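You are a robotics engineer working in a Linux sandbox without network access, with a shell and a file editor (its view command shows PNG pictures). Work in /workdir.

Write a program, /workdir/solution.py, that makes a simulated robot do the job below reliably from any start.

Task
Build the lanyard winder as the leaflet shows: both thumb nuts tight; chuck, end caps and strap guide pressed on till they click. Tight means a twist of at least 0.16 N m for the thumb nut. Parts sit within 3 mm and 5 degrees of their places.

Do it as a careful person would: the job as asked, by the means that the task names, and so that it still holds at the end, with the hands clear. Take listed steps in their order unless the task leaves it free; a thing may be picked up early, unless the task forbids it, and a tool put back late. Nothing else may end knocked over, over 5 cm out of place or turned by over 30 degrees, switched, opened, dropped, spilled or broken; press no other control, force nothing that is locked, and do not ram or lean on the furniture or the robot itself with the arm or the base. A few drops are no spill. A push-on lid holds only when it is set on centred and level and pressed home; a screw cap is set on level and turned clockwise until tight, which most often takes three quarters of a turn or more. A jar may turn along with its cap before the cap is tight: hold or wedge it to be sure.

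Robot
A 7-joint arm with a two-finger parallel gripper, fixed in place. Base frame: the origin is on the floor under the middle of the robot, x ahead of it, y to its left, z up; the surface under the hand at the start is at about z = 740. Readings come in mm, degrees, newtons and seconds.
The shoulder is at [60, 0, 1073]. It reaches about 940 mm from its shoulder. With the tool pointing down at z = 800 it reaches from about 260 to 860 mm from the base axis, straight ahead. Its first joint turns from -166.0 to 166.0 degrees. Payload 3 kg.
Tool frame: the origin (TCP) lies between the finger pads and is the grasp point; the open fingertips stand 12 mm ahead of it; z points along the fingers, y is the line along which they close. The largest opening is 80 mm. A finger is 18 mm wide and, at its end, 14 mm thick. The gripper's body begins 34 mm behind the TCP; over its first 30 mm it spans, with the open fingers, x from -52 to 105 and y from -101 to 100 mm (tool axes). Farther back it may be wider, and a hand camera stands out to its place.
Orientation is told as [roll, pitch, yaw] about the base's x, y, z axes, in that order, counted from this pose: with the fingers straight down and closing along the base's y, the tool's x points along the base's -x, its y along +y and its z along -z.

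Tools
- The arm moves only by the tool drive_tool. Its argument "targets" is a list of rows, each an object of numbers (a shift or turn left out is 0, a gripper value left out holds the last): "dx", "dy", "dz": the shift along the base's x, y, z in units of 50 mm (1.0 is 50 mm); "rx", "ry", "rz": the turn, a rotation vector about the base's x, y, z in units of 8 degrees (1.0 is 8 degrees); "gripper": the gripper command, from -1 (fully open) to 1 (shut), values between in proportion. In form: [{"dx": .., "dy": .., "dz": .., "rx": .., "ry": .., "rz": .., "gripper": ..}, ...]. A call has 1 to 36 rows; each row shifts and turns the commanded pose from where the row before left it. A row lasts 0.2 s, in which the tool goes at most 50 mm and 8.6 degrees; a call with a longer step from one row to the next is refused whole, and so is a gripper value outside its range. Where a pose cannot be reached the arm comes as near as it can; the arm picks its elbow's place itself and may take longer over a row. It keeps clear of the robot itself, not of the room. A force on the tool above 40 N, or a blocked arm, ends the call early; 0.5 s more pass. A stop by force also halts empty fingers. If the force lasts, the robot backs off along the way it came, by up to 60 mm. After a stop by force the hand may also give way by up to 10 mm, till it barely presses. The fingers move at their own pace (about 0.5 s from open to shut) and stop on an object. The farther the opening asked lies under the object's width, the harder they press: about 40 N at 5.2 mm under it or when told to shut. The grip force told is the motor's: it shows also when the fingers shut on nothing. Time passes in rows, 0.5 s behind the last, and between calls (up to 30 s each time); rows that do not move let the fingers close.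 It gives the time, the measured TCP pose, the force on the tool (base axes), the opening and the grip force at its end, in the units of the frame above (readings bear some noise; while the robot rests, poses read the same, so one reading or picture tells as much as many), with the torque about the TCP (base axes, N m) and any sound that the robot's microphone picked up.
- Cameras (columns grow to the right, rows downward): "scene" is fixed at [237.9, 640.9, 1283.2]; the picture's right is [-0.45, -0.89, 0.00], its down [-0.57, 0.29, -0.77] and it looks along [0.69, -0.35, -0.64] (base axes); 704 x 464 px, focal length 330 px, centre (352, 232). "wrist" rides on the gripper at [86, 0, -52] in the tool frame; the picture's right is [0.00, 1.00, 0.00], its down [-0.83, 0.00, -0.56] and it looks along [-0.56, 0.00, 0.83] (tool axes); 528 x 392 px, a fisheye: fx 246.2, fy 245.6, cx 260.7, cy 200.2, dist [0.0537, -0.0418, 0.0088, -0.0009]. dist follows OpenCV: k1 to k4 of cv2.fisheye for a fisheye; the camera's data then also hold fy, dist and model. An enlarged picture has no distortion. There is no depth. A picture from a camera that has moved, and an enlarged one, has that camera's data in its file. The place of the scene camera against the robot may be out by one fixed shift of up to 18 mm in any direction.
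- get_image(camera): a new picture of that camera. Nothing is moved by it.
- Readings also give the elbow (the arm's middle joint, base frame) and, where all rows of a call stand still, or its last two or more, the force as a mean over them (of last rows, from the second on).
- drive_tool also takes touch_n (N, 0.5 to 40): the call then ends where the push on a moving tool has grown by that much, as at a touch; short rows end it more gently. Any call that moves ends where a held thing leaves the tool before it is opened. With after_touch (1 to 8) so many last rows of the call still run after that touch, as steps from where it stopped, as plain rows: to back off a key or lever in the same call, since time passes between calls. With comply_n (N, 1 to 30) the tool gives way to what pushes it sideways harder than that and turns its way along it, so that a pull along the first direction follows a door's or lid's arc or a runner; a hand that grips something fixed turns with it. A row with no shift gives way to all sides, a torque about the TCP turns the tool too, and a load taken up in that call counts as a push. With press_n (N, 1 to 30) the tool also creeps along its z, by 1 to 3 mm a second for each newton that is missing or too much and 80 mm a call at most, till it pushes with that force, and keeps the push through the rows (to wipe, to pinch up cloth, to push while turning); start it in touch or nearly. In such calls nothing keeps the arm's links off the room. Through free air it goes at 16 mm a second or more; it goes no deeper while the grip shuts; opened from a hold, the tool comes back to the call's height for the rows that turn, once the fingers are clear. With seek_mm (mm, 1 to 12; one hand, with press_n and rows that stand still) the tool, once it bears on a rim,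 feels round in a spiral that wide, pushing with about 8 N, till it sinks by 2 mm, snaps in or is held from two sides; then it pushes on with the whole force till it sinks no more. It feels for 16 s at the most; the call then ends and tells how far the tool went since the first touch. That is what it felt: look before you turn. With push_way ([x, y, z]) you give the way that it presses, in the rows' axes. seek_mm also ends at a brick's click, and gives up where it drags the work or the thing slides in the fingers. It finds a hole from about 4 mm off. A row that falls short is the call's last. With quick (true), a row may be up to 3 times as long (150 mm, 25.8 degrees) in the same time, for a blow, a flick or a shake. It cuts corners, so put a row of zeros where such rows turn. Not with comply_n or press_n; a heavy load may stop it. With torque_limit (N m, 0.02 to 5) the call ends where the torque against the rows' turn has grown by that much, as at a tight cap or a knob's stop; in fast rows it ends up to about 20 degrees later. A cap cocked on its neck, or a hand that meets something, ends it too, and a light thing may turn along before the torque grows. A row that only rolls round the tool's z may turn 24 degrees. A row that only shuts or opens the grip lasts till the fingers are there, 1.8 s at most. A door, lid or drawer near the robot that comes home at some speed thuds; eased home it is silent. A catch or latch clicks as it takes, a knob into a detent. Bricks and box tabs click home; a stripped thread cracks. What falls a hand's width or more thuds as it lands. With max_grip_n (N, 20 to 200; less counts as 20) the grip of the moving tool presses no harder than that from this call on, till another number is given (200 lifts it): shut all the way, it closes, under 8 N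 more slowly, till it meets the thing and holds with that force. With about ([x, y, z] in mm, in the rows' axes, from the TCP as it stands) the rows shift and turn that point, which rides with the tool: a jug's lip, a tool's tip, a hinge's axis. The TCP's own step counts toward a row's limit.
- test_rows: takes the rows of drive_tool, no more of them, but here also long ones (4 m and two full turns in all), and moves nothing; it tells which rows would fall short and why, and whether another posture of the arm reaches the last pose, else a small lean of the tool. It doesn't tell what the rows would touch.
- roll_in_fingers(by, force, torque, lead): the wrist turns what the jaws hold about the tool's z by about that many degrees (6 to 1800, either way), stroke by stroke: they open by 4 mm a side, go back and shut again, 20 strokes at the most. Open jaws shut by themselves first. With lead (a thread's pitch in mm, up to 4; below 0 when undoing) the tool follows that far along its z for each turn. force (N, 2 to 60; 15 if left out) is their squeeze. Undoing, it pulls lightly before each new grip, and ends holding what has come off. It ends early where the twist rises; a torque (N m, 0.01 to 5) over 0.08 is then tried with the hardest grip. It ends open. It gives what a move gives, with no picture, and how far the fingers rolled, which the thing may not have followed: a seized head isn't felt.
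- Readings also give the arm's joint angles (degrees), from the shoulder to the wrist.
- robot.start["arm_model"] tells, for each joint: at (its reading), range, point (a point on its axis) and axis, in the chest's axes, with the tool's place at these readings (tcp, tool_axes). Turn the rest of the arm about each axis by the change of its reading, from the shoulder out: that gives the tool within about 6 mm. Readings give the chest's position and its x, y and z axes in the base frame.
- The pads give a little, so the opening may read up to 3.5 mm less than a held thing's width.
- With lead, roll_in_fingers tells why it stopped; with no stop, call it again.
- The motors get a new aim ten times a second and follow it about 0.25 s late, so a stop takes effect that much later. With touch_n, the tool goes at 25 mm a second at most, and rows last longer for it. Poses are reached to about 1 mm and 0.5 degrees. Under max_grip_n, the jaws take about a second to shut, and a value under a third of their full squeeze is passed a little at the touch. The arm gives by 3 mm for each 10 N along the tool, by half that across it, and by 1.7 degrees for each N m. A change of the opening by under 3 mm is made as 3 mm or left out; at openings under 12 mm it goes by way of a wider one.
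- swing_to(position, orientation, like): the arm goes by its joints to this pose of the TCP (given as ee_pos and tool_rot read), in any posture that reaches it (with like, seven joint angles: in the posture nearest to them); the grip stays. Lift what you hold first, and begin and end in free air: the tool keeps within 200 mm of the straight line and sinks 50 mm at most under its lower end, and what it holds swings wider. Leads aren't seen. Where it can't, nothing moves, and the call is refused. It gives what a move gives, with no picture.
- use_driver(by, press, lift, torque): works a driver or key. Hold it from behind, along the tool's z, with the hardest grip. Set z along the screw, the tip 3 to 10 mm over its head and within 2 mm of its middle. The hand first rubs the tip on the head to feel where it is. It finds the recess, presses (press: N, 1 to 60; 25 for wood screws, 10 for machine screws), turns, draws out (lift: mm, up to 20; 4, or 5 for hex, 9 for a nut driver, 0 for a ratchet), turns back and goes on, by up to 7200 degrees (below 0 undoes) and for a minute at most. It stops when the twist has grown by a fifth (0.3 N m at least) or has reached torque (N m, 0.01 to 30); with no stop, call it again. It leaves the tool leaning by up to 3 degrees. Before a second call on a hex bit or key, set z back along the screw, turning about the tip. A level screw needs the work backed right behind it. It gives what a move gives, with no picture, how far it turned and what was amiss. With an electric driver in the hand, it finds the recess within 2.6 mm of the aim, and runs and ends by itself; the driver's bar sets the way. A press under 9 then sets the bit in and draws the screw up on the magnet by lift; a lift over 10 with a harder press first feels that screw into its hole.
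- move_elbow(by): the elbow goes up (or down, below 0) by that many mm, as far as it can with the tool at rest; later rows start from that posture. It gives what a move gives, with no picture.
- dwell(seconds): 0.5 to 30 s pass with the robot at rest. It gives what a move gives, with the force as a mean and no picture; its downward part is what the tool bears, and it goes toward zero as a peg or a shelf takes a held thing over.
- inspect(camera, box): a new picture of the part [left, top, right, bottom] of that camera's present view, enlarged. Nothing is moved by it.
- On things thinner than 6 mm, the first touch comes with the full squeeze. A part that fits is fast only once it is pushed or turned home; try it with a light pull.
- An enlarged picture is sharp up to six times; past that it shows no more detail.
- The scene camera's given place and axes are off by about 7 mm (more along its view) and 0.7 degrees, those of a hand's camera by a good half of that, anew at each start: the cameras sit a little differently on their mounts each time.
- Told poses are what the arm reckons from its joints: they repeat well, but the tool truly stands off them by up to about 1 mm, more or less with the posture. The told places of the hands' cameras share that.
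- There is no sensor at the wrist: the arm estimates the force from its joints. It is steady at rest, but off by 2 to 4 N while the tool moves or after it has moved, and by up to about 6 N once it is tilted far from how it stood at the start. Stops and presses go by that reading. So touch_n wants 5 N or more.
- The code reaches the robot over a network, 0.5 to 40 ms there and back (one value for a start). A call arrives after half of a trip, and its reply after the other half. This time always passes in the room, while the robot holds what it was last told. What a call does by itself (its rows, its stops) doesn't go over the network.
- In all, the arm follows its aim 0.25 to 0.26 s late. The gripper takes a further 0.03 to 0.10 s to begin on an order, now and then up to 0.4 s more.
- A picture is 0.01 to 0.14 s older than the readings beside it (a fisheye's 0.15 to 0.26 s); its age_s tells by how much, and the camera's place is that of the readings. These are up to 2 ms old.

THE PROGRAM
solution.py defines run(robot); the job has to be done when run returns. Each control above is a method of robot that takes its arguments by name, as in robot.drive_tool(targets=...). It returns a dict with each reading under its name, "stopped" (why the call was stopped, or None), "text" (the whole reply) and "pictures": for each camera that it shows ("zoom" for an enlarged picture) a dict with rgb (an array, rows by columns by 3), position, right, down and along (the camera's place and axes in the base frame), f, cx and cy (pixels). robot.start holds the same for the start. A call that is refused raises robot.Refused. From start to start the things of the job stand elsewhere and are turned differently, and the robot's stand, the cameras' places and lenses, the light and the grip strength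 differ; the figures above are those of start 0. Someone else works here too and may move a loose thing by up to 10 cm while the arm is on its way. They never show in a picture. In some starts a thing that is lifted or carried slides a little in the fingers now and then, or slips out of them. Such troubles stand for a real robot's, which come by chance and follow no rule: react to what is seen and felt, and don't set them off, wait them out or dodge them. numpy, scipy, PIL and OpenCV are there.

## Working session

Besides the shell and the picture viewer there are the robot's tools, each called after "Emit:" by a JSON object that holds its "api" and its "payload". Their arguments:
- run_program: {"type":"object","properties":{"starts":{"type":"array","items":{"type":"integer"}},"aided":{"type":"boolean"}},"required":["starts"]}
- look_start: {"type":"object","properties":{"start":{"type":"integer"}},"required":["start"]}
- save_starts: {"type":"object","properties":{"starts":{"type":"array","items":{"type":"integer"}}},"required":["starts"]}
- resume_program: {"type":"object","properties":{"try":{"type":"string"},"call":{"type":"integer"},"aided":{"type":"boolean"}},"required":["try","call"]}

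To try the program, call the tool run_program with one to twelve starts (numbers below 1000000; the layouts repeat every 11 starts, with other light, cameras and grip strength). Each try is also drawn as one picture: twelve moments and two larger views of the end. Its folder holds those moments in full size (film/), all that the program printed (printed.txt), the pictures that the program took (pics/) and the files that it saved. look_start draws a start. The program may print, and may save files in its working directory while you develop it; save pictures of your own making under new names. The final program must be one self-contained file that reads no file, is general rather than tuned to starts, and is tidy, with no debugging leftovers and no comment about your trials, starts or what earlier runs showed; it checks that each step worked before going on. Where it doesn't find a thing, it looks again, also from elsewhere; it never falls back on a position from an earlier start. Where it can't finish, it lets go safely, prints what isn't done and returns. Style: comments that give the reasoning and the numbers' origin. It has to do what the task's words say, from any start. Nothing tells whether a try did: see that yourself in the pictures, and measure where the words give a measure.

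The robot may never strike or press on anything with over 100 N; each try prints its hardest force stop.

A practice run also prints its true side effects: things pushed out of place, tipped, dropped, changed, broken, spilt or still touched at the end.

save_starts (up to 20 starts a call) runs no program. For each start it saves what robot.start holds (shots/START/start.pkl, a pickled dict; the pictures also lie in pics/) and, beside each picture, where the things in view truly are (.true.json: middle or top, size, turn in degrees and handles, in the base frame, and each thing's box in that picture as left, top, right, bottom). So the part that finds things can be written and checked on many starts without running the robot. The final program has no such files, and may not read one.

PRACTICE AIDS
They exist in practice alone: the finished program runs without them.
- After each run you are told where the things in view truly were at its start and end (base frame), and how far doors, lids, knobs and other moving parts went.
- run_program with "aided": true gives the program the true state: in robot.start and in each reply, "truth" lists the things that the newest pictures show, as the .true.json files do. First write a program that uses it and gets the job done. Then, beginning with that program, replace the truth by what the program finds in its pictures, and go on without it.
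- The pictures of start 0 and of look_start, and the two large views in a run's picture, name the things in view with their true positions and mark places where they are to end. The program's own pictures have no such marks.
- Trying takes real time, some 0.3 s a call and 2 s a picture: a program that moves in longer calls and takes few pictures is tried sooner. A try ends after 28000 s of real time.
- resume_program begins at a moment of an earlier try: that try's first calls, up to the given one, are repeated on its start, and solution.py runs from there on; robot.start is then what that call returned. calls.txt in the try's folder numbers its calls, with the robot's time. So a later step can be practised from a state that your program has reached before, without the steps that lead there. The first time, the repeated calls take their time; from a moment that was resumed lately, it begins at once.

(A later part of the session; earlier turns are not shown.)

```bash
cd /workdir && cat src/60_arm.py && cat src/50_finding.py
```

```text
# ---------------------------------------------------------------- moving the arm


class Setback(Exception):
    """A try went wrong in a way that a fresh look and another try may mend."""


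class Unfinished(Exception):
    """The job cannot be finished."""


class Slipped(Setback):
    """The part has left the fingers."""


def tilt_and_yaw(pose, shoulder):
    """A tool pose as a tilt (a rotation vector) after a yaw, the yaw counted as the last joint has to turn."""
    way = pose[:3, 2]
    tilt = unit(np.cross([0, 0, -1], way)) * math.degrees(math.acos(np.clip(-way[2], -1, 1)))
    expected = heading(pose[:3, 3] - shoulder) - Posture(pose[None], shoulder).last_joint[0]
    return tilt, expected + wrap(heading(-(turn(*-tilt) @ pose)[:3, 0]) - expected)


def glide(start, goal, shoulder, step):
    """Poses from one pose to another, `step` mm apart at most, turning the way that the last joint allows."""
    ends = [np.hstack([pose[:3, 3], *tilt_and_yaw(pose, shoulder)]) for pose in (start, goal)]
    change = ends[1] - ends[0]
    # One degree moves the ends of the hand by 2 mm; a row may turn by 8.6 degrees.
    spin = np.linalg.norm(change[3:6]) + abs(change[6])
    count = max(1, math.ceil(max(np.linalg.norm(change[:3]) / step, spin / min(step / 2, 8))))
    return [shift(*x[:3]) @ turn(*x[3:6]) @ turn(z=x[6]) @ DOWN for x in np.linspace(*ends, count + 1)[1:]]


def raised(pose, height):
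    return shift(z=height) @ pose


class Arm:
    """The robot's controls in terms of poses, with its latest readings."""

    def __init__(self, robot):
        self.robot = robot
        self.shoulder = np.add(robot.start['chest position'], robot.start['arm_model']['point'][0])
        self.mount = TOLD_MOUNT
        self.lens = View(robot.start['pictures']['wrist'], TOLD_MOUNT, 0)
        self.snapped = False
        self.note(robot.start)

    def note(self, reply, aim=None):
        """Takes in the readings. `aim` is the pose that was commanded, unless the call chose its own."""
        self.reply = reply
        self.pose = shift(*reply['ee_pos'])
        self.pose[:3, :3] = Rotation.from_euler('xyz', reply['tool_rot'], degrees=True).as_matrix() @ DOWN[:3, :3]
        self.opening = reply['gripper_width']
        self.snapped |= any(sound in str(reply.get('heard')) for sound in ('snap', 'click'))
        # Rows count from the commanded pose, which isn't told. The joints stick and slip within 1 mm and half
        # a degree of it, so it is reckoned along and drawn a little toward each reading.
        followed = aim is not None and np.linalg.norm(np.r_[difference(aim, self.pose)] / [2, 2, 2, 1, 1, 1]) <= 1.5
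        self.aim = between(aim, self.pose, 0.25) if followed and not reply['stopped'] else self.pose
        return reply

    @property
    def height(self):
        return self.pose[2, 3]

    def drive(self, poses, **options):
        """Goes through some poses, one a row; tells whether it got to the last without a stop.

        A call takes 36 rows, in units of 50 mm and 8 degrees.
        """
        for first in range(0, len(poses), 36):
            batch = poses[first:first + 36]
            steps = [np.r_[difference(*pair)] / [50, 50, 50, 8, 8, 8] for pair in zip([self.aim] + batch, batch)]
            rows = [dict(zip(('dx', 'dy', 'dz', 'rx', 'ry', 'rz'), map(float, step))) for step in steps]
            if self.note(self.robot.drive_tool(targets=rows, **options), batch[-1])['stopped']:
                return False
        return True

    def move(self, goal, step, **options):
        return self.drive(glide(self.aim, goal, self.shoulder, step), **options)

    def feel(self, goal, touch=6.0):
        """Goes on till it touches, at 6 mm a second: stops come late, and at 25 mm a second they reach 80 N."""
        return self.move(goal, 1.2, touch_n=touch)

    def seek(self, force):
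        """Feels round for the post under a part that bears on its rim, then pushes the part on with this force."""
        self.note(self.robot.drive_tool(targets=[{}] * 3, press_n=force, seek_mm=5, push_way=[0, 0, -1]))

    def roll_back(self, angle):
        """Turns the hand anticlockwise about its own axis; such rows may turn by 24 degrees."""
        turns = np.linspace(0, angle, math.ceil(abs(angle) / 23) + 1)[1:]
        self.drive([self.aim @ turn(z=-part) for part in turns])

    def grip(self, opening, force=200):
        """Sets the jaws. A stop by force halts them, so the order is then given again."""
        for _ in range(3):
            row = {'gripper': 1 - float(np.clip(opening, 0, 80)) / 40}
            if not self.note(self.robot.drive_tool(targets=[row], max_grip_n=force), self.aim)['stopped']:
                break

    def close(self):
        """Shuts the jaws on a part, softly at first: as they square it, they wedge it against the table."""
        self.grip(0, 20)
        soft = self.reply['gripper_force']
        self.grip(0)
        # So small a change of the order may be left out; the part is square by now and can be taken anew.
        if self.reply['gripper_force'] < soft + 4:
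            self.grip(self.opening + 5)
            self.grip(0)

    def raise_elbow(self):
        """The elbow drifts sideways as the tool turns, while clearances are reckoned with it up."""
        if np.linalg.norm(Posture(self.pose[None], self.shoulder).elbow[0] - self.reply['elbow']) > 45:
            self.note(self.robot.move_elbow(by=200))

    def rest(self):
        """The fisheye's pictures are up to 0.26 s old, so the arm must have stood still that long."""
        self.note(self.robot.dwell(seconds=0.5), self.aim)

    def look(self):
        return View(self.robot.get_image(camera='wrist')['pictures']['wrist'], self.mount, self.opening)

    def enlarge(self, point, radius):
        """An enlarged picture of what lies within `radius` mm of a point."""
        local = apply(inverse(self.pose @ self.mount), point)
        size = np.array(self.lens.rgb.shape[1::-1])
        # Past six times there is no more detail, and the rim of the fisheye doesn't enlarge well.
        half = np.clip(self.lens.focal[0] * math.atan(radius / np.linalg.norm(local)), 48, 150)
        middle = np.clip(self.lens.pixels(local), np.array([40, 2]) + half, size - [40, 2] - half)
        box = [int(value) for value in np.r_[middle - half, middle + half]]
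        return View(self.robot.inspect(camera='wrist', box=box)['pictures']['zoom'], self.mount, self.opening)


# ---------------------------------------------------------------- finding things


def from_above(view, image, frame, xs, ys, z):
    """An image as it would look from straight above if all it shows lay at height z in `frame`."""
    x, y = np.meshgrid(xs, ys)
    pixels = view.project(apply(frame, np.dstack([x, y, np.full_like(x, z)]))).astype(np.float32) - 0.5
    return cv2.remap(image, pixels[..., 0], pixels[..., 1], cv2.INTER_LINEAR), view.inside(pixels)


def find_plate(view, table):
    """The plate's rough pose, as the green oblong of its size, and the share of it that is green."""
    xs, ys = np.arange(-200.0, 1100, 4), np.arange(-1000.0, 1000, 4)
    rgb, seen = from_above(view, view.rgb, np.eye(4), xs, ys, table + PLATE_TOP)
    rgb = rgb.astype(np.float32) + 8
    green = np.log(rgb[..., 1] / rgb[..., 0])
    # Its green-to-red ratio is some 0.4 over the table's in the shade, and half that under a sheen.
    green = np.clip((green - np.median(green[seen & (rgb.sum(2) > 150)]) - 0.08) / 0.14, 0, 1)
    green *= seen & (rgb[..., 1] > 0.9 * rgb[..., 2])
    grid = np.dstack(np.meshgrid(np.arange(-224.0, 225, 4), np.arange(-224.0, 225, 4)))
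    best = (-1.0,)
    for yaw in range(0, 180, 2):
        outside = (abs(grid @ turn(z=yaw)[:2, :2]) - PLATE_HALF).max(-1)
        body, border = outside < 0, (outside >= 0) & (outside < 25)
        match = cv2.filter2D(np.float32(green), -1, np.float32(body / body.sum() - border / border.sum()),
                             borderType=cv2.BORDER_CONSTANT)
        row, column = np.unravel_index(match.argmax(), match.shape)
        best = max(best, (match[row, column], xs[column], ys[row], yaw))
    return shift(best[1], best[2], table) @ turn(z=best[3]), best[0]


def fit_plate(view, solids, rough):
    """The plate's pose, with its ends the right way round, from a picture of all of it; and its agreement."""
    ranges = [(24, 3), (24, 3), None, None, None, (6, 1)]
    trials = [search_pose(view, solids, rough @ turn(z=yaw), ranges) for yaw in (0, 180)]
    return max((fit_pose([view], solids, trial[0], (10, 10, 6, 0, 0, 2)) for trial in trials), key=lambda fit: fit[1])


def calibrate(views, plate):
    """The camera's true mount and the plate's pose, from views of the plate from several sides."""
    def mount_at(x):
        return TOLD_MOUNT @ shift(*x[:3]) @ turn(*x[3:6])

    def outlines_at(x):
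        for view in views:
            view.camera = view.tool @ mount_at(x)
        return [Outline(view, PLATE, nudged(plate, x[6:])) for view in views]

    # The camera is said to be off by some 4 mm, more along its view, and half a degree.
    x = fit_edges(outlines_at, lambda x: [inverse(view.tool @ mount_at(x)) @ nudged(plate, x[6:]) for view in views],
                  (4, 4, 7, 0.5, 0.5, 0.5, 5, 5, 3, 0.03, 0.03, 1), (14, 12, 9, 6, 4, 3, 2.5, 2.5))
    plate = nudged(plate, x[6:])
    return mount_at(x), plate, np.mean([outline.agreement([plate])[0] for outline in outlines_at(x)])


def silhouette(view, clouds):
    """The pixels that these clouds of points span, each cloud taken as convex."""
    mask = np.zeros(view.rgb.shape[:2], np.uint8)
    for cloud in clouds:
        local = apply(inverse(view.camera), cloud)
        local = local[local[:, 2] > 8]
        if len(local) > 2:
            cv2.fillConvexPoly(mask, cv2.convexHull(view.pixels(local).astype(np.int32)), 1)
    return mask > 0


def grown(mask, pixels):
    return cv2.dilate(mask.astype(np.uint8), np.ones((2 * pixels + 1,) * 2)) > 0


class Sighting:
    """The colours in an enlarged picture, and the loose parts that they point to."""

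    def __init__(self, view, scene, held=None):
        self.view, self.scene, self.colours = view, scene, {}
        self.held = [(held.kind.solids, view.tool @ held.pose)] if held else []
        columns, rows = np.meshgrid(*(np.arange(n) + 0.5 for n in view.rgb.shape[1::-1]))
        rays = np.dstack([(np.dstack([columns, rows]) - view.centre) / view.focal, np.ones_like(rows)])
        rays = rays @ view.camera[:3, :3].T
        self.ground = view.camera[:3, 3] + rays * ((scene.table - view.camera[2, 3])
                                                   / np.minimum(rays[..., 2], -1e-3))[..., None]
        shapes = [(finger_solids(view.opening), view.tool), (PLATE[1:], scene.plate), *self.held]
        shapes += [(part.kind.solids, part.pose) for part in scene.mounted]
        hidden = silhouette(view, [apply(pose, solid.hull()) for solids, pose in shapes for solid in solids]
                            + [apply(scene.leaflet, LEAFLET_CLOUD)])
        # The table is some 800 mm deep, with the plate in its middle.
        self.open = (~grown(hidden, 2) & (scene.within_ends(self.ground) > 5)
                     & (abs(apply(inverse(scene.plate), self.ground)[..., 1]) < 400))
        self.bare = self.open & (scene.off_plate(self.ground) > 16)
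        # Ratios of red and blue to green, taken against the table's, withstand shadows and colour casts.
        logs = np.log(cv2.GaussianBlur(view.rgb.astype(np.float32), (0, 0), 1.2) + 8)
        self.light, self.tints = logs.mean(2), logs[..., ::2] - logs[..., 1:2]
        if scene.tint is None or self.bare.mean() > 0.4:
            scene.tint = np.median(self.tints[self.bare], 0)
        self.tints = self.tints - scene.tint

    def coloured(self, kind):
        """The pixels whose colour lies near the stretch from this kind's palest to its deepest."""
        if kind not in self.colours:
            off, span = self.tints - kind.tint[0], np.subtract(kind.tint[1], kind.tint[0])
            # The plate's green is like the strap guide's palest.
            share = np.clip(off @ span / (span @ span), 0.3 * ~self.bare * (kind is GUIDE), 1)
            self.colours[kind] = np.linalg.norm(off - share[..., None] * span, axis=2) < kind.tint[2]
        return self.colours[kind]

    def covered(self, kind, pose):
        return silhouette(self.view, [apply(pose, hull) for hull in kind.hulls])

    def colour_match(self, kind, pose):
        """How much better the kind's colour fills an outline than the ring round it; less if too light or dark."""
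        shape = self.covered(kind, pose)
        filled = shape & self.open & self.coloured(kind)
        if filled.sum() < 12 or (shape & self.open).sum() < 0.35 * shape.sum():
            return 0.0
        width = max(2, round(0.15 * math.sqrt(shape.sum())))
        ring = grown(shape, 3 * width) & ~grown(shape, width) & self.open
        table = self.light[ring & self.bare] if (ring & self.bare).sum() > 50 else self.light[self.bare]
        light = np.percentile(self.light[filled], 80) - np.median(table) if table.size else np.mean(kind.light)
        match = filled.sum() / (shape & self.open).sum() - (ring & self.coloured(kind)).sum() / (ring.sum() + 1)
        return match * max(0.0, 1 - abs(light - np.clip(light, *kind.light)) / 0.3)

    def shows(self, part):
        """Whether the part, if it is still there, must be seen."""
        inside = self.view.inside(self.view.project(apply(part.pose, part.kind.hull)), 6).all()
        return inside and self.open[self.covered(part.kind, part.pose)].mean() > 0.9

    def candidates(self, kind, taken):
        """The middles of the patches that have this kind's colour and about its size."""
        seen = self.ground[self.open]
        xs, ys = (np.arange(seen[:, k].min() - 20, seen[:, k].max() + 20, 1.5) for k in (0, 1))
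        patches, _ = from_above(self.view, np.float32(self.coloured(kind) & self.open & ~taken), np.eye(4), xs, ys,
                                self.scene.table + min(kind.height / 2, 12))
        size = 2 * round(kind.radius / 1.5) + 1
        fill = cv2.GaussianBlur(cv2.blur(patches, (size, size)), (0, 0), 2)
        fill -= cv2.blur(patches, (3 * size, 3 * size))
        peaks = np.argwhere((fill == cv2.dilate(fill, np.ones((size, size)))) & (fill > 0.16))
        peaks = sorted(peaks, key=lambda peak: -fill[tuple(peak)])[:8]
        return [np.array([xs[column], ys[row], 0.0]) for row, column in peaks]

    def identify(self, kind, point):
        """The likeliest way in which a part of this kind rests near a point, by edges and colour; or None.

        A part in plain view scores 1.1 to 1.4 of the 1.5 possible; under 0.75 the match may be chance.
        """
        best = None
        for pose, edges, handicap in attitudes(self.view, self.scene, kind, point, 6 + 0.2 * kind.radius, self.held):
            colour = self.colour_match(kind, pose)
            score = edges + 0.5 * colour
            if edges > 0.35 and colour > 0.05 and score > 0.75 and (best is None or score - handicap > best.score):
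                best = Part(kind, pose, score - handicap)
            if best and best.score > 1.15:
                break
        return best

    def parts(self):
        """All loose parts in the picture; the larger kinds claim their pixels first."""
        found, taken = [], np.zeros_like(self.open)
        wanted = self.scene.unmounted()
        for kind in [kind for kind in KINDS if kind in wanted and self.open.any()]:
            points = self.candidates(kind, taken)
            # A glint can rob brass of its colour, so the places where parts were last seen are tried too.
            points += [part.middle for part in self.scene.loose if part.kind is kind and self.shows(part)
                       and all(math.dist(part.middle[:2], point[:2]) > 6 for point in points)]
            for point in points:
                part = self.identify(kind, point)
                if part:
                    found.append(part)
                    if part.score > 1.1 or kind is CRANK:
                        taken |= grown(self.covered(kind, part.pose), 2)
        # Of two finds that share their place, or most of their pixels, only the better is real.
        parts, taken = [], np.zeros_like(self.open)
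        for part in sorted(found, key=lambda part: -part.score):
            shape = self.covered(part.kind, part.pose)
            if (part.kind in wanted and taken[shape].mean() < 0.5
                    and all(np.linalg.norm(other.middle - part.middle) > 15 for other in parts)):
                parts.append(part)
                wanted.remove(part.kind)
                taken |= shape
        return parts


def spin_gear(view, kind, pose, others, anew=True):
    """A gear's pose turned about its axis till the crank's handle (if sought `anew`) and then the teeth fit."""
    others = [(kind.solids[:1], pose), *others]
    if kind is CRANK and anew:
        pose = max((search_pose(view, [HANDLE], pose @ turn(z=yaw), [None] * 5 + [(15, 1)], others, axes=pose, blur=1)
                    for yaw in range(0, 360, 30)), key=lambda trial: trial[1])[0]
    pitch = 360 / kind.teeth.count
    return search_pose(view, [kind.teeth], pose, [None] * 5 + [(pitch / 2, pitch / 40)], others, axes=pose, blur=1)[0]


def locate(view, kind, poses, slack, swing, others):
    """A resting part's pose within `slack` mm and `swing` degrees of one of some poses, and its agreement."""
    solids = kind.solids[:1] if kind.teeth else kind.solids
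    pixel = np.linalg.norm(view.camera[:3, 3] - poses[0][:3, 3]) / view.focal[0]
    # Teeth run across the rim and would blot it out in a blurred picture, so gears are searched finely.
    step = max(2 * pixel, slack / (20 if kind.teeth else 7))
    turns = (swing, min(np.degrees(step / kind.radius), swing / 3)) if swing else None
    trials = [search_pose(view, solids, pose, [(slack, step), (slack, step), None, None, None, turns],
                          others, kind.middle, blur=round(0.6 * step / pixel)) for pose in poses]
    pose = max(trials, key=lambda trial: trial[1])[0]
    pose, edges = fit_pose([view], solids, pose, (3, 3, 0.4, 0, 0, 5 * bool(swing)), others, kind.middle,
                           reaches=np.geomspace(max(1.5 * step / pixel, 4), 2.5, 5))
    if kind.teeth:
        pose = spin_gear(view, kind, pose, others)
        toothed = Outline(view, kind.shapes, pose, others).agreement([pose])[0]
        # From afar the teeth blur, so the body alone may agree better. An overturned gear shows so little of its
        # body, though, that this may match by chance: there it counts for at most 0.25 more than the whole.
        edges = np.clip(edges, toothed, toothed + 0.25 if tilt_of(pose) > 20 else 1)
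    return pose, edges


def attitudes(view, scene, kind, point, slack, others=()):
    """For a part standing, lying and on its head near a point: its best pose, the agreement and a handicap."""
    place = scene.surface_under(point)
    others = [*others] + [(scene.winder, scene.plate)] * bool(scene.off_plate(point) < 120)
    for tilt in kind.tilts:
        if tilt == kind.lying:
            period = 360 / (1 + kind.either_way)
        else:
            period = 0 if kind.teeth else kind.period
        poses = [kind.resting(place, yaw, tilt) for yaw in np.arange(0, period or 1, 30)]
        # An unusual attitude has to fit clearly better.
        usual = kind.lying if kind in (CHUCK, GUIDE) else 0
        yield *locate(view, kind, poses, slack, 15 * bool(period), others), 0.08 * (tilt != usual)


def colour_spots(views, scene, kind, spot):
    """The points in space near a spot where the pictures agree on a patch of this kind's colour and size."""
    xs, ys = (spot[k] + np.arange(-180.0, 181, 3) for k in (0, 1))
    zs, votes = scene.table + np.arange(6.0, 80, 3), 0
    things = [([solid], scene.plate) for solid in PLATE[1:]]
    things += [(part.kind.solids, part.pose) for part in scene.mounted + scene.loose]
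    for view in views:
        colour = Sighting(view, scene).coloured(kind)
        patches = colour & ~silhouette(view, [apply(scene.leaflet, LEAFLET_CLOUD)])
        # Known things of a like colour are blotted out.
        for solids, pose in [*things, (finger_solids(view.opening), view.tool)]:
            shape = silhouette(view, [apply(pose, solid.hull()) for solid in solids])
            if (colour & shape).sum() > 0.4 * shape.sum():
                patches &= ~grown(shape, 2)
        size = 2 * round(0.9 * kind.radius * view.focal[0] / np.linalg.norm(view.camera[:3, 3] - spot)) + 1
        fill = cv2.blur(np.float32(patches), (size, size)) - cv2.blur(np.float32(patches), (3 * size, 3 * size))
        fill = cv2.GaussianBlur(fill, (0, 0), size / 8)
        votes += np.array([from_above(view, fill, np.eye(4), xs, ys, z)[0] for z in zs]) / len(views)
    peaks = np.argwhere((votes == maximum_filter(votes, 9)) & (votes > 0.15))
    return [np.array([xs[i], ys[j], zs[k]]) for k, j, i in sorted(peaks, key=lambda peak: -votes[tuple(peak)])[:5]]


def find_askew(views, scene, kind, spot):
    """A part near a spot in any attitude and at any height, from pictures from several sides; or None."""
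    solids = kind.solids[:1] if kind.teeth else kind.solids
    centre, others = solids[0].cloud().mean(0) if kind.teeth else kind.middle, [(scene.winder, scene.plate)]
    pitch, slack = 10 if kind is CRANK else 20, 4 + kind.radius / 4
    turns = [turn(z=yaw) @ turn(y=tilt) @ turn(z=spin) @ shift(*-centre)
             for tilt in range(0, 61 if kind is CRANK else 91 if kind.either_way else 181, pitch)
             for yaw in np.linspace(0, 360, round(360 / pitch * math.sin(math.radians(tilt))) + 1, endpoint=False)
             for spin in (np.arange(0, kind.period, 22.5) if kind in (CHUCK, GUIDE) else [0])]

    def rough(point, pose):
        """Each picture may shift the part sideways by itself; the shifts are then averaged."""
        trials = [search_pose(view, solids, shift(*point) @ pose, [(slack, slack / 5)] * 2 + [None] * 4,
                              axes=view.camera, blur=round(slack / 5)) for view in views]
        return sum(trial[1] for trial in trials), moved_to(pose, np.mean([trial[0][:3, 3] for trial in trials], 0))

    for point in colour_spots(views, scene, kind, spot):
        guesses = sorted((rough(point, pose) for pose in turns), key=lambda guess: -guess[0])[:8]
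        fits = [fit_pose(views, solids, pose, (4, 4, 4, 10, 10, 10), others, centre, reaches=(9, 7, 5, 4, 3, 2.5, 2.5))
                for _, pose in guesses]
        pose, edges = max(fits, key=lambda fit: fit[1])
        part = Part(kind, spin_gear(views[0], kind, pose, others) if kind.teeth else pose, 1.0, askew=True)
        if edges > 0.42 and part.bottom > scene.table - 3 and all(
                np.linalg.norm(other.middle - part.middle) > 9 for other in scene.mounted + scene.loose):
            return part
    return None


def winder_in(view, scene, post, others):
    """The plate's pose as one picture near a post shows it, and its agreement.

    Measuring a part against this pose cancels the arm's and the camera's errors there.
    """
    guess = search_pose(view, scene.winder, scene.plate, [(3.5, 0.5)] * 2 + [None] * 4, others, blur=3)[0]
    return fit_pose([view], scene.winder, guess, (1.5, 1.5, 0.7, 0, 0, 0.15), others, (*post, 40))


def seen_on_post(view, scene, step):
    """The pose of the step's part somewhere on its post, its height over its seat, and its agreement."""
    kind = step.kind
    plate = winder_in(view, scene, step.post, [(kind.solids, scene.plate @ shift(*step.post, step.foot))])[0]
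    seat, others = plate @ shift(*step.post, step.foot), [(scene.winder, plate)]
    shapes = kind.solids[:1] if kind.teeth else kind.solids
    turns = (kind.period / 2, 3) if kind in (CHUCK, GUIDE) else None
    ranges = [None, None, (step.rise / 2 + 1, 0.5), None, None, turns]
    pose = search_pose(view, shapes, shift(z=step.rise / 2) @ seat, ranges, others, blur=3)[0]
    pose, agreement = fit_pose([view], shapes, pose, (0.3, 0.3, 1, 0, 0, 3 * bool(turns)), others)
    pose = spin_gear(view, kind, pose, others) if kind.teeth else pose
    return pose, pose[2, 3] - seat[2, 3], agreement
```

```bash
cd /workdir && ls runs | tail -30 && cat dev/h.py && grep -n -i "seek\|sank\|since the first" runs/041*/log.txt | cut -c1-420 | head -50
```

```text
036_start122
036_start123
036_start124
037_start114
038_start116
039_start200
039_start201
039_start202
039_start203
039_start204
039_start205
039_start206
039_start207
039_start208
039_start209
039_start210
039_start211
040_start212
040_start213
040_start214
040_start215
040_start216
040_start217
040_start218
040_start219
040_start220
040_start221
040_start222
040_start223
041_start220


# ================================================================ DEV HARNESS
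import pickle, base64, time, os, re, traceback
np.set_printoptions(precision=2, suppress=True, linewidth=170)
LOG = open('log.txt', 'w')
def log(*a):
    print(*a, file=LOG, flush=True)
SKIP = ('clock', 'ee_pos', 'tool_rot', 'wrist_force', 'ft_torque', 'gripper_width', 'gripper_force', 'joint angles', 'elbow', 'chest', 'truth')
class Spy:
    def __init__(self, robot, n=0):
        self.robot, self.start, self.Refused, self.n = robot, robot.start, robot.Refused, n
        self.truth = None
    def __getattr__(self, name):
        f = getattr(self.robot, name)
        def call(**k):
            t = time.time()
            try: r = f(**k)
            except Exception as e:
                log('  REFUSED', name, e); raise
            self.n += 1
            if r.get('truth'): self.truth = r['truth']
            opts = {a: (len(b) if a == 'targets' else np.round(b, 2).tolist() if not isinstance(b, str) else b) for a, b in k.items()}
            extra = ' | '.join(l for l in r.get('text', '').split('\n') if l.strip() and not l.strip().startswith(SKIP + ('joints allow', 'mean force')) and '.png' not in l)
            if name in ('inspect', 'get_image'):
                log('  #%d %s' % (self.n, name))
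                for p in r['pictures'].values(): self.picture = p
            else:
                log(re.sub(r"[,'\[\]]|targets: ", '', '  #%d %s %s t%.0f P%s R%s F%s T%s w%s/%.0f' % (self.n, name.replace('drive_tool', 'd'), str(opts).replace("'targets': ", ''), r['clock'], r['ee_pos'], r['tool_rot'], r['wrist_force'], r['ft_torque'], r['gripper_width'], r['gripper_force'])), 'STOP' if r['stopped'] else '', extra[:400], '@j', np.round(r['joint angles']).astype(int).tolist())
            return r
        return call
def overlay(view, items, name):
    im = view.rgb[..., ::-1].copy()
    im = np.clip(im * (150 / max(np.percentile(im, 70), 40)), 0, 255).astype(np.uint8)
    for k, (solids, pose) in enumerate(items):
        o = Outline(view, solids, pose, [it for it in items if it[1] is not pose], spacing=4)
        for u, v in view.project(apply(pose, o.points)):
            if 0 <= int(v) < im.shape[0] and 0 <= int(u) < im.shape[1]: im[int(v), int(u)] = [(255, 0, 255), (0, 255, 255), (255, 255, 0)][min(k, 2)]
    cv2.imwrite('o%03d_%s.png' % (SPY.n, name), im[::-1, ::-1])
def plain(job):
    sc = job.scene
    P = lambda p: (KINDS.index(p.kind), p.pose, p.score)
    return dict(n=SPY.n, shoulder=sc.shoulder, plate=sc.plate, leaflet=sc.leaflet, tint=sc.tint, ends=sc.ends, mounted=[P(p) for p in sc.mounted],
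                loose=[P(p) for p in sc.loose], held=job.held and P(job.held), width=job.width, mount=job.arm.mount, lens=LENS,
                extra={})
def keep(job, name):
    st = plain(job)
    try: pickle.dump(st, open('s_%s.pkl' % name, 'wb'))
    except Exception: st['extra'] = {}; pickle.dump(st, open('s_%s.pkl' % name, 'wb'))
    log('== state', name, 'call', SPY.n)
def keep_view(job, name):
    st = plain(job); st['picture'] = SPY.picture; st['opening'] = job.arm.opening; st['extra'] = {}
    pickle.dump(st, open('v%03d_%s.pkl' % (SPY.n, name), 'wb'))
def spied(cls, name, before=None, after=None):
    f = getattr(cls, name)
    def g(self, *a, **k):
        if before: before(self, *a, **k)
        r = f(self, *a, **k)
        if after: after(self, r, *a, **k)
        return r
    setattr(cls, name, g)
def rel(pose): return 'uvz %s tilt %.1f yaw %.1f' % ((inverse(JOB.scene.plate) @ pose)[:3, 3], tilt_of(pose), heading((inverse(JOB.scene.plate) @ pose)[:, 0]))
VIEW = [None]
def _enl(self, r, *a, **k):
    VIEW[0] = r
    if KEEP_VIEWS: keep_view(JOB, 'z')
KEEP_VIEWS = True
spied(Arm, 'enlarge', after=_enl)
spied(Job, 'take_in', after=lambda self, r, *a: log('take_in', [(p.kind.name, p.middle.round().tolist(), round(tilt_of(p.pose)), round(p.score, 2)) for p in r]))
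spied(Job, 'pick', before=lambda self, part, g: log('pick', part.kind.name, part.middle, 'lean %.0f' % (180 - tilt_of(g.tool)), 'cost %.0f' % g.cost, 'drop' if g.drop is not None else ''),
      after=lambda self, r, part, g: (overlay(VIEW[0], [(part.kind.solids + [part.kind.teeth] * bool(part.kind.teeth), part.pose)], 'pick'), log('picked', r, part.middle)))
_see = Job.see_held
def see_held(self, view, *a):
    before = self.held.pose
    r = _see(self, view, *a)
    log('see_held', r, 'shift', difference(before, self.held.pose)[0], 'turn', difference(before, self.held.pose)[1])
    return r
Job.see_held = see_held
def begin(robot, state=None):
    global SPY, JOB, LENS
    if state is None:
        SPY = Spy(robot); LENS = dict(robot.start['pictures']['wrist']); LENS['rgb'] = np.zeros_like(LENS['rgb'][..., :1])
        JOB = Job(SPY)
        return JOB
    st = pickle.load(open(state, 'rb'))
    SPY = Spy(robot, st['n']); LENS = st['lens']
    SPY.start = dict(robot.start); SPY.start['pictures'] = {'wrist': LENS}
    SPY.start['chest position'] = st['shoulder']; SPY.start['arm_model'] = {'point': [[0, 0, 0]]}
    JOB = job = Job(SPY); sc = job.scene
    P = lambda p: Part(KINDS[p[0]], p[1], p[2])
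    sc.plate, sc.leaflet, sc.tint, sc.ends = st['plate'], st['leaflet'], st['tint'], st['ends']
    sc.mounted, sc.loose = [P(p) for p in st['mounted']], [P(p) for p in st['loose']]
    sc.winder += [s.placed(*t.post, t.foot) for t in STEPS[:len(sc.mounted)] for s in t.kind.solids]
    job.held, job.width, job.arm.mount = st['held'] and P(st['held']), st['width'], st['mount']
    job.__dict__.update(st['extra'])
    return job

_note = Arm.note
def note(self, reply, aim=None):
    r = _note(self, reply, aim)
    if aim is not None and not reply['stopped']:
        d = np.r_[difference(aim, self.pose)]
        if self.aim is self.pose: log('    aim reset', d)
        RESID.append(d)
    return r
RESID = []
Arm.note = note
def _lu(self, seat, step):
    tool = seat @ inverse(self.held.pose)
    log('lined up', step.name, rel(seat), 'home z %.1f' % tool[2, 3])
    plate = seat @ inverse(shift(*step.post, step.foot) @ turn(z=heading((inverse(self.scene.plate) @ seat)[:, 0])))
    overlay(VIEW[0], [(step.kind.shapes, VIEW[0].tool @ self.held.pose), (PLATE, plate)], 'line')
    keep(self, 'lined%d' % STEPS.index(step))
spied(Job, 'line_up', after=_lu)
_wi = winder_in
def winder_in(view, scene, post, others):
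    r = _wi(view, scene, post, others)
    log('winder_in %.2f' % r[1], apply(inverse(scene.plate) @ r[0], (*post, 40)) - (*post, 40))
    return r
_so = seen_on_post
def seen_on_post(view, scene, step):
    r = _so(view, scene, step)
    log('see_mounted', rel(r[0]), 'above %.2f' % r[1], 'agree %.2f' % r[2]); overlay(VIEW[0], [(step.kind.shapes, r[0])], 'seat')
    return r
_cal = calibrate
def calibrate(views, plate):
    r = _cal(views, plate)
    log('calibrate %d views %.2f' % (len(views), r[2]), np.r_[(inverse(TOLD_MOUNT) @ r[0])[:3, 3], rotation_vector(inverse(TOLD_MOUNT) @ r[0])])
    return r
_fpl = find_plate
def find_plate(view, table):
    r = _fpl(view, table); log('find_plate %.2f' % r[1], r[0][:2, 3]); return r
LASTFIT = [0]
_fp = fit_pose
def fit_pose(*a, **k):
    r = _fp(*a, **k); LASTFIT[0] = r[1]
    return r
spied(Job, 'fit', before=lambda self, step: log('=====', step.name, 'real %.0f cpu %.0f' % (time.time() - T0, time.process_time())))
spied(Job, 'fetch', after=lambda self, r, step: keep(self, 'held%d' % STEPS.index(step)))
spied(Job, 'fit', after=lambda self, r, step: keep(self, 'done%d' % STEPS.index(step)))
spied(Job, 'survey', after=lambda self, r: (keep(self, 'survey'), log('survey', self.scene.plate[:3, 3], [apply(inverse(self.scene.plate), e[:3, 3]) for e in self.scene.ends], len(self.scene.loose))))
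T0 = time.time()
_print = print
def print(*a, **k):
    _print(*a, **k)
    if 'file' not in k:
        _print('PRINT', *a, file=LOG, flush=True)
        if VIEW[0] is not None and ':' in str(a[0]): overlay(VIEW[0], [], 'trouble')
_Job = Job
def full(robot):
    global Job
    job = begin(robot)
    Job = lambda robot: job
    try: _run(SPY)
    except Exception: print(traceback.format_exc())
    print('real %.0f cpu %.0f' % (time.time() - T0, time.process_time()))
_run = run
run = full
def snap(name, point=None, radius=60):
    arm = JOB.arm; arm.rest()
    v = arm.enlarge(arm.pose[:3, 3] if point is None else point, radius)
    overlay(v, [(p.kind.solids, p.pose) for p in JOB.scene.mounted[::-1]], name)
    return v
spied(Job, 'drag', before=lambda self, part, t, way: log('drag', part.kind.name, part.middle, way, 'lean %.0f' % (180 - tilt_of(t.tool))))
_fa = find_askew
def find_askew(views, scene, kind, spot):
    r = _fa(views, scene, kind, spot); log('find_askew', kind.name, spot, r and (r.middle, round(tilt_of(r.pose)))); return r
120:  #91 d {3 press_n: 8 seek_mm: 5 push_way: 0 0 -1} t126 P620.9 41.9 769.9 R0.2 5.1 40.4 F-2.1 0.5 -0.1 T-0.07 -0.04 0.08 w20.8/26 STOP the tool went since the first touch: [0.6, 0.2, -1.0] | stopped in row 3: it sank and bears again, or is held from two sides; the commanded pose is now the measured one @j [17, 35, -11, 119, 7, 31, -40]
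162:  #121 d {3 press_n: 8 seek_mm: 5 push_way: 0 0 -1} t170 P619.9 -4.0 770.5 R0.7 0.0 -80.1 F0.6 -0.6 -0.3 T0.12 -0.2 -0.07 w21.2/26 STOP the tool went since the first touch: [-0.6, -0.1, -0.3] | stopped in row 3: it sank and bears again, or is held from two sides; the commanded pose is now the measured one @j [28, 37, -26, 122, 34, 28, 56]
164:  #123 d {3 press_n: 8 seek_mm: 5 push_way: 0 0 -1} t179 P620.2 -3.5 769.4 R0.6 -0.1 -79.9 F-0.4 -0.9 0.0 T0.05 -0.19 0.24 w21.2/26 STOP the tool went since the first touch: [0.4, 0.6, -1.0] | stopped in row 3: it sank and bears again, or is held from two sides; the commanded pose is now the measured one @j [28, 37, -26, 122, 34, 28, 56]
204:  #151 d {3 press_n: 8 seek_mm: 5 push_way: 0 0 -1} t227 P620.2 121.1 789.7 R-0.2 5.0 80.5 F-0.8 -1.2 -0.2 T-0.09 -0.03 -0.05 w25.0/24 STOP the tool went since the first touch: [0.3, 0.2, -0.2] | stopped in row 3: it sank and bears again, or is held from two sides; the commanded pose is now the measured one @j [22, 32, -9, 120, 1, 30, -66]
206:  #153 d {3 press_n: 8 seek_mm: 5 push_way: 0 0 -1} t232 P619.7 120.7 789.7 R-0.5 4.9 80.5 F0.9 -0.1 -1.0 T-0.22 -0.04 0.11 w25.0/25 STOP the tool went since the first touch: [-0.5, -0.3, 0.0] | stopped in row 3: it sank and bears again, or is held from two sides; the commanded pose is now the measured one @j [22, 32, -9, 120, 0, 30, -66]
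208:  #155 d {3 press_n: 14 seek_mm: 5 push_way: 0 0 -1} t240 P620.1 121.1 789.7 R-0.5 5.0 80.4 F-0.2 0.1 -0.8 T0.01 -0.04 0.04 w25.0/25 STOP the tool went since the first touch: [0.4, 0.4, 0.0] | stopped in row 3: it sank and bears again, or is held from two sides; the commanded pose is now the measured one @j [22, 32, -9, 120, 0, 30, -66]
210:  #157 d {3 press_n: 20 seek_mm: 5 push_way: 0 0 -1} t246 P620.0 120.7 789.7 R-0.4 5.1 79.9 F1.1 0.8 -2.2 T-0.21 -0.14 -0.05 w25.0/25 STOP the tool went since the first touch: [-0.2, -0.4, 0.0] | stopped in row 3: it sank and bears again, or is held from two sides; the commanded pose is now the measured one @j [22, 32, -9, 120, 0, 30, -65]
350:  #261 d {3 press_n: 8 seek_mm: 5 push_way: 0 0 -1} t436 P620.2 120.3 815.3 R0.6 10.7 50.8 F-1.9 -0.9 10.8 T-0.06 -0.15 0.0 w28.4/25  the tool went since the first touch: [0.0, 0.0, -0.3] @j [26, 32, -13, 115, 1, 44, -37]
352:  #263 d {3 press_n: 8 seek_mm: 5 push_way: 0 0 -1} t442 P620.2 120.4 815.3 R0.4 10.7 50.8 F0.8 -0.7 -0.1 T-0.12 -0.15 -0.01 w28.4/25 STOP the tool went since the first touch: [0.0, 0.0, 0.0] | stopped in row 3: it sank and bears again, or is held from two sides; the commanded pose is now the measured one @j [26, 31, -13, 115, 1, 43, -37]
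354:  #265 d {3 press_n: 14 seek_mm: 5 push_way: 0 0 -1} t460 P620.4 120.4 814.8 R0.2 10.8 51.5 F4.1 4.1 4.1 T-0.2 -0.11 0.2 w28.4/25  the tool went since the first touch: [0.0, 0.0, -0.5] @j [25, 31, -12, 115, 0, 43, -37]
690:  #552 d {3 press_n: 8 seek_mm: 5 push_way: 0 0 -1} t1133 P589.8 -67.0 829.5 R-0.1 -0.3 40.4 F0.8 -0.1 1.0 T-0.11 0.17 0.02 w22.0/26 STOP the tool went since the first touch: [-0.8, 0.1, -0.1] | stopped in row 3: it sank and bears again, or is held from two sides; the commanded pose is now the measured one @j [-2, 22, -5, 131, 4, 28, -51]
692:  #554 d {3 press_n: 8 seek_mm: 5 push_way: 0 0 -1} t1140 P590.2 -66.6 829.6 R-0.1 -0.3 40.1 F0.2 -0.2 0.1 T0.15 -0.04 0.02 w22.0/26 STOP the tool went since the first touch: [0.5, 0.5, 0.0] | stopped in row 3: it sank and bears again, or is held from two sides; the commanded pose is now the measured one @j [-2, 22, -5, 130, 4, 28, -50]
694:  #556 d {3 press_n: 14 seek_mm: 5 push_way: 0 0 -1} t1146 P589.7 -67.0 829.5 R-0.1 -0.2 39.8 F-0.1 -0.4 0.8 T0.05 0.08 -0.01 w22.0/26 STOP the tool went since the first touch: [-0.6, -0.3, 0.0] | stopped in row 3: it sank and bears again, or is held from two sides; the commanded pose is now the measured one @j [-2, 22, -5, 130, 4, 28, -50]
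696:  #558 d {3 press_n: 20 seek_mm: 5 push_way: 0 0 -1} t1153 P590.2 -66.7 829.3 R0.0 0.0 39.7 F-0.1 -0.1 0.5 T-0.02 0.17 0.12 w22.0/26 STOP the tool went since the first touch: [0.0, 0.4, -0.2] | stopped in row 3: it sank and bears again, or is held from two sides; the commanded pose is now the measured one @j [-2, 22, -5, 130, 4, 28, -50]
907:  #707 d {3 press_n: 8 seek_mm: 5 push_way: 0 0 -1} t1353 P589.9 -115.0 857.6 R-0.4 -0.6 40.2 F0.3 -0.7 0.9 T0.03 -0.08 -0.15 w15.2/26 STOP the tool went since the first touch: [-0.8, 0.1, 0.3] | stopped in row 3: it sank and bears again, or is held from two sides; the commanded pose is now the measured one @j [-29, 19, 16, 129, -10, 32, -46]
```

```bash
cd /workdir && cat dev/t27.py && python dev/t27.py 2>&1 | tail -30; sed -n 1,91p src/10_head.py
```

```text
import glob,re,collections,numpy as np
S=collections.defaultdict(list)
for d in sorted(glob.glob('runs/0[23]*/log.txt')+glob.glob('runs/04*/log.txt')):
    if d<'runs/028': continue
    L=open(d).read().split('\n')
    for i,l in enumerate(L):
        if l.startswith('lined up'):
            home=float(l.split('home z')[1]); name=l[9:].split(' on ')[0]
            c=[x for x in L[i:i+8] if x.startswith('  #') and 'touch_n: 7' in x]
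            if c: S[name].append((round(float(re.search(r' P\S+ \S+ (\S+)',c[0])[1])-home,1),d[5:-8]))
for k,v in S.items():
    a=np.array([x[0] for x in v]); print(k,len(a),np.percentile(a,[0,5,50,95,100]).round(1),sorted(v)[-3:])
brass bush 90 [-0.5 -0.4  7.6 33.2 34.5] [(34.0, '028_start53'), (34.4, '041_start220'), (34.5, '035_start114')]
crank wheel 31 [-0.5 -0.   0.4 23.6 23.7] [(23.6, '035_start113'), (23.7, '031_start104'), (23.7, '032_start113')]
white gear 29 [ 0.   0.   0.8 24.1 24.6] [(24.0, '035_start113'), (24.1, '036_start122'), (24.6, '033_start111')]
blue gear 27 [-0.7 -0.3  0.3 21.8 21.9] [(21.8, '028_start58'), (21.8, '031_start105'), (21.9, '028_start61')]
thumb nut 54 [ 2.9  3.3  7.4  9.7 10.8] [(9.9, '041_start220'), (10.4, '035_start114'), (10.8, '035_start114')]
chuck 27 [-2.2 -0.9  0.9  1.6  2.8] [(1.5, '031_start109'), (1.6, '032_start115'), (2.8, '041_start220')]
roller 79 [-1.1 -0.9 -0.4 35.5 38. ] [(37.1, '031_start110'), (37.4, '031_start110'), (38.0, '031_start110')]
end cap 86 [-2.1  0.5  1.   8.3  9.8] [(8.8, '035_start113'), (9.6, '035_start112'), (9.8, '032_start117')]
strap guide 28 [0.4 0.5 0.9 1.8 2.9] [(1.7, '032_start117'), (1.8, '032_start120'), (2.9, '041_start220')]
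"""Builds the lanyard winder as its leaflet shows.

The leaflet's order is: three bushes, crank wheel, white gear, blue gear, two thumb nuts, chuck, three
rollers, three end caps, strap guide. Everything is found with the hand's camera, by laying the edges of
known shapes over its pictures; the plate's posts also serve to calibrate that camera. Each part is looked
at just before it is taken, stood up or brought nearer if need be, lined up with its post in one picture
of both, lowered by feel, made fast, and then checked in a picture. What goes wrong is tried again after
a fresh look.
"""
import copy
import itertools
import math
from functools import partial

import cv2
import numpy as np
from scipy.ndimage import map_coordinates, maximum_filter
from scipy.spatial.distance import cdist
from scipy.spatial.transform import Rotation

TABLE = 740.0  # The table's height as given; the plate's fit then tells it exactly.


# ---------------------------------------------------------------- poses
# A pose is a 4 x 4 matrix, in mm. Angles are in degrees throughout.


def shift(x=0.0, y=0.0, z=0.0):
    pose = np.eye(4)
    pose[:3, 3] = x, y, z
    return pose


def turn(x=0.0, y=0.0, z=0.0):
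    """The pose that turns by this rotation vector."""
    pose = np.eye(4)
    pose[:3, :3] = cv2.Rodrigues(np.radians([x, y, z]).astype(float))[0]
    return pose


def inverse(pose):
    out = np.eye(4)
    out[:3, :3] = pose[:3, :3].T
    out[:3, 3] = -pose[:3, :3].T @ pose[:3, 3]
    return out


def apply(pose, points):
    return np.asarray(points, float) @ pose[:3, :3].T + pose[:3, 3]


def rotation_vector(pose):
    return Rotation.from_matrix(pose[:3, :3]).as_rotvec(degrees=True)


def difference(start, goal):
    """The shift and the rotation vector, in base axes, that lead from one pose to another."""
    return goal[:3, 3] - start[:3, 3], rotation_vector(goal @ inverse(start))


def between(start, goal, share):
    step, spin = difference(start, goal)
    pose = turn(*spin * share) @ start
    pose[:3, 3] = start[:3, 3] + step * share
    return pose


def moved_to(pose, point):
    out = pose.copy()
    out[:3, 3] = point
    return out


def heading(vector):
    return math.degrees(math.atan2(vector[1], vector[0]))


def wrap(angle, period=360.0):
    return (angle + period / 2) % period - period / 2


def tilt_of(pose):
    return math.degrees(math.acos(np.clip(pose[2, 2], -1, 1)))


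DOWN = np.diag([-1.0, 1.0, -1.0, 1.0])


def tool_pose(point, yaw, lean=0.0):
    """Fingers down at yaw, then leant about their closing line; a lean above 0 lifts the camera."""
    return shift(*point) @ turn(z=yaw) @ turn(y=lean) @ DOWN
```

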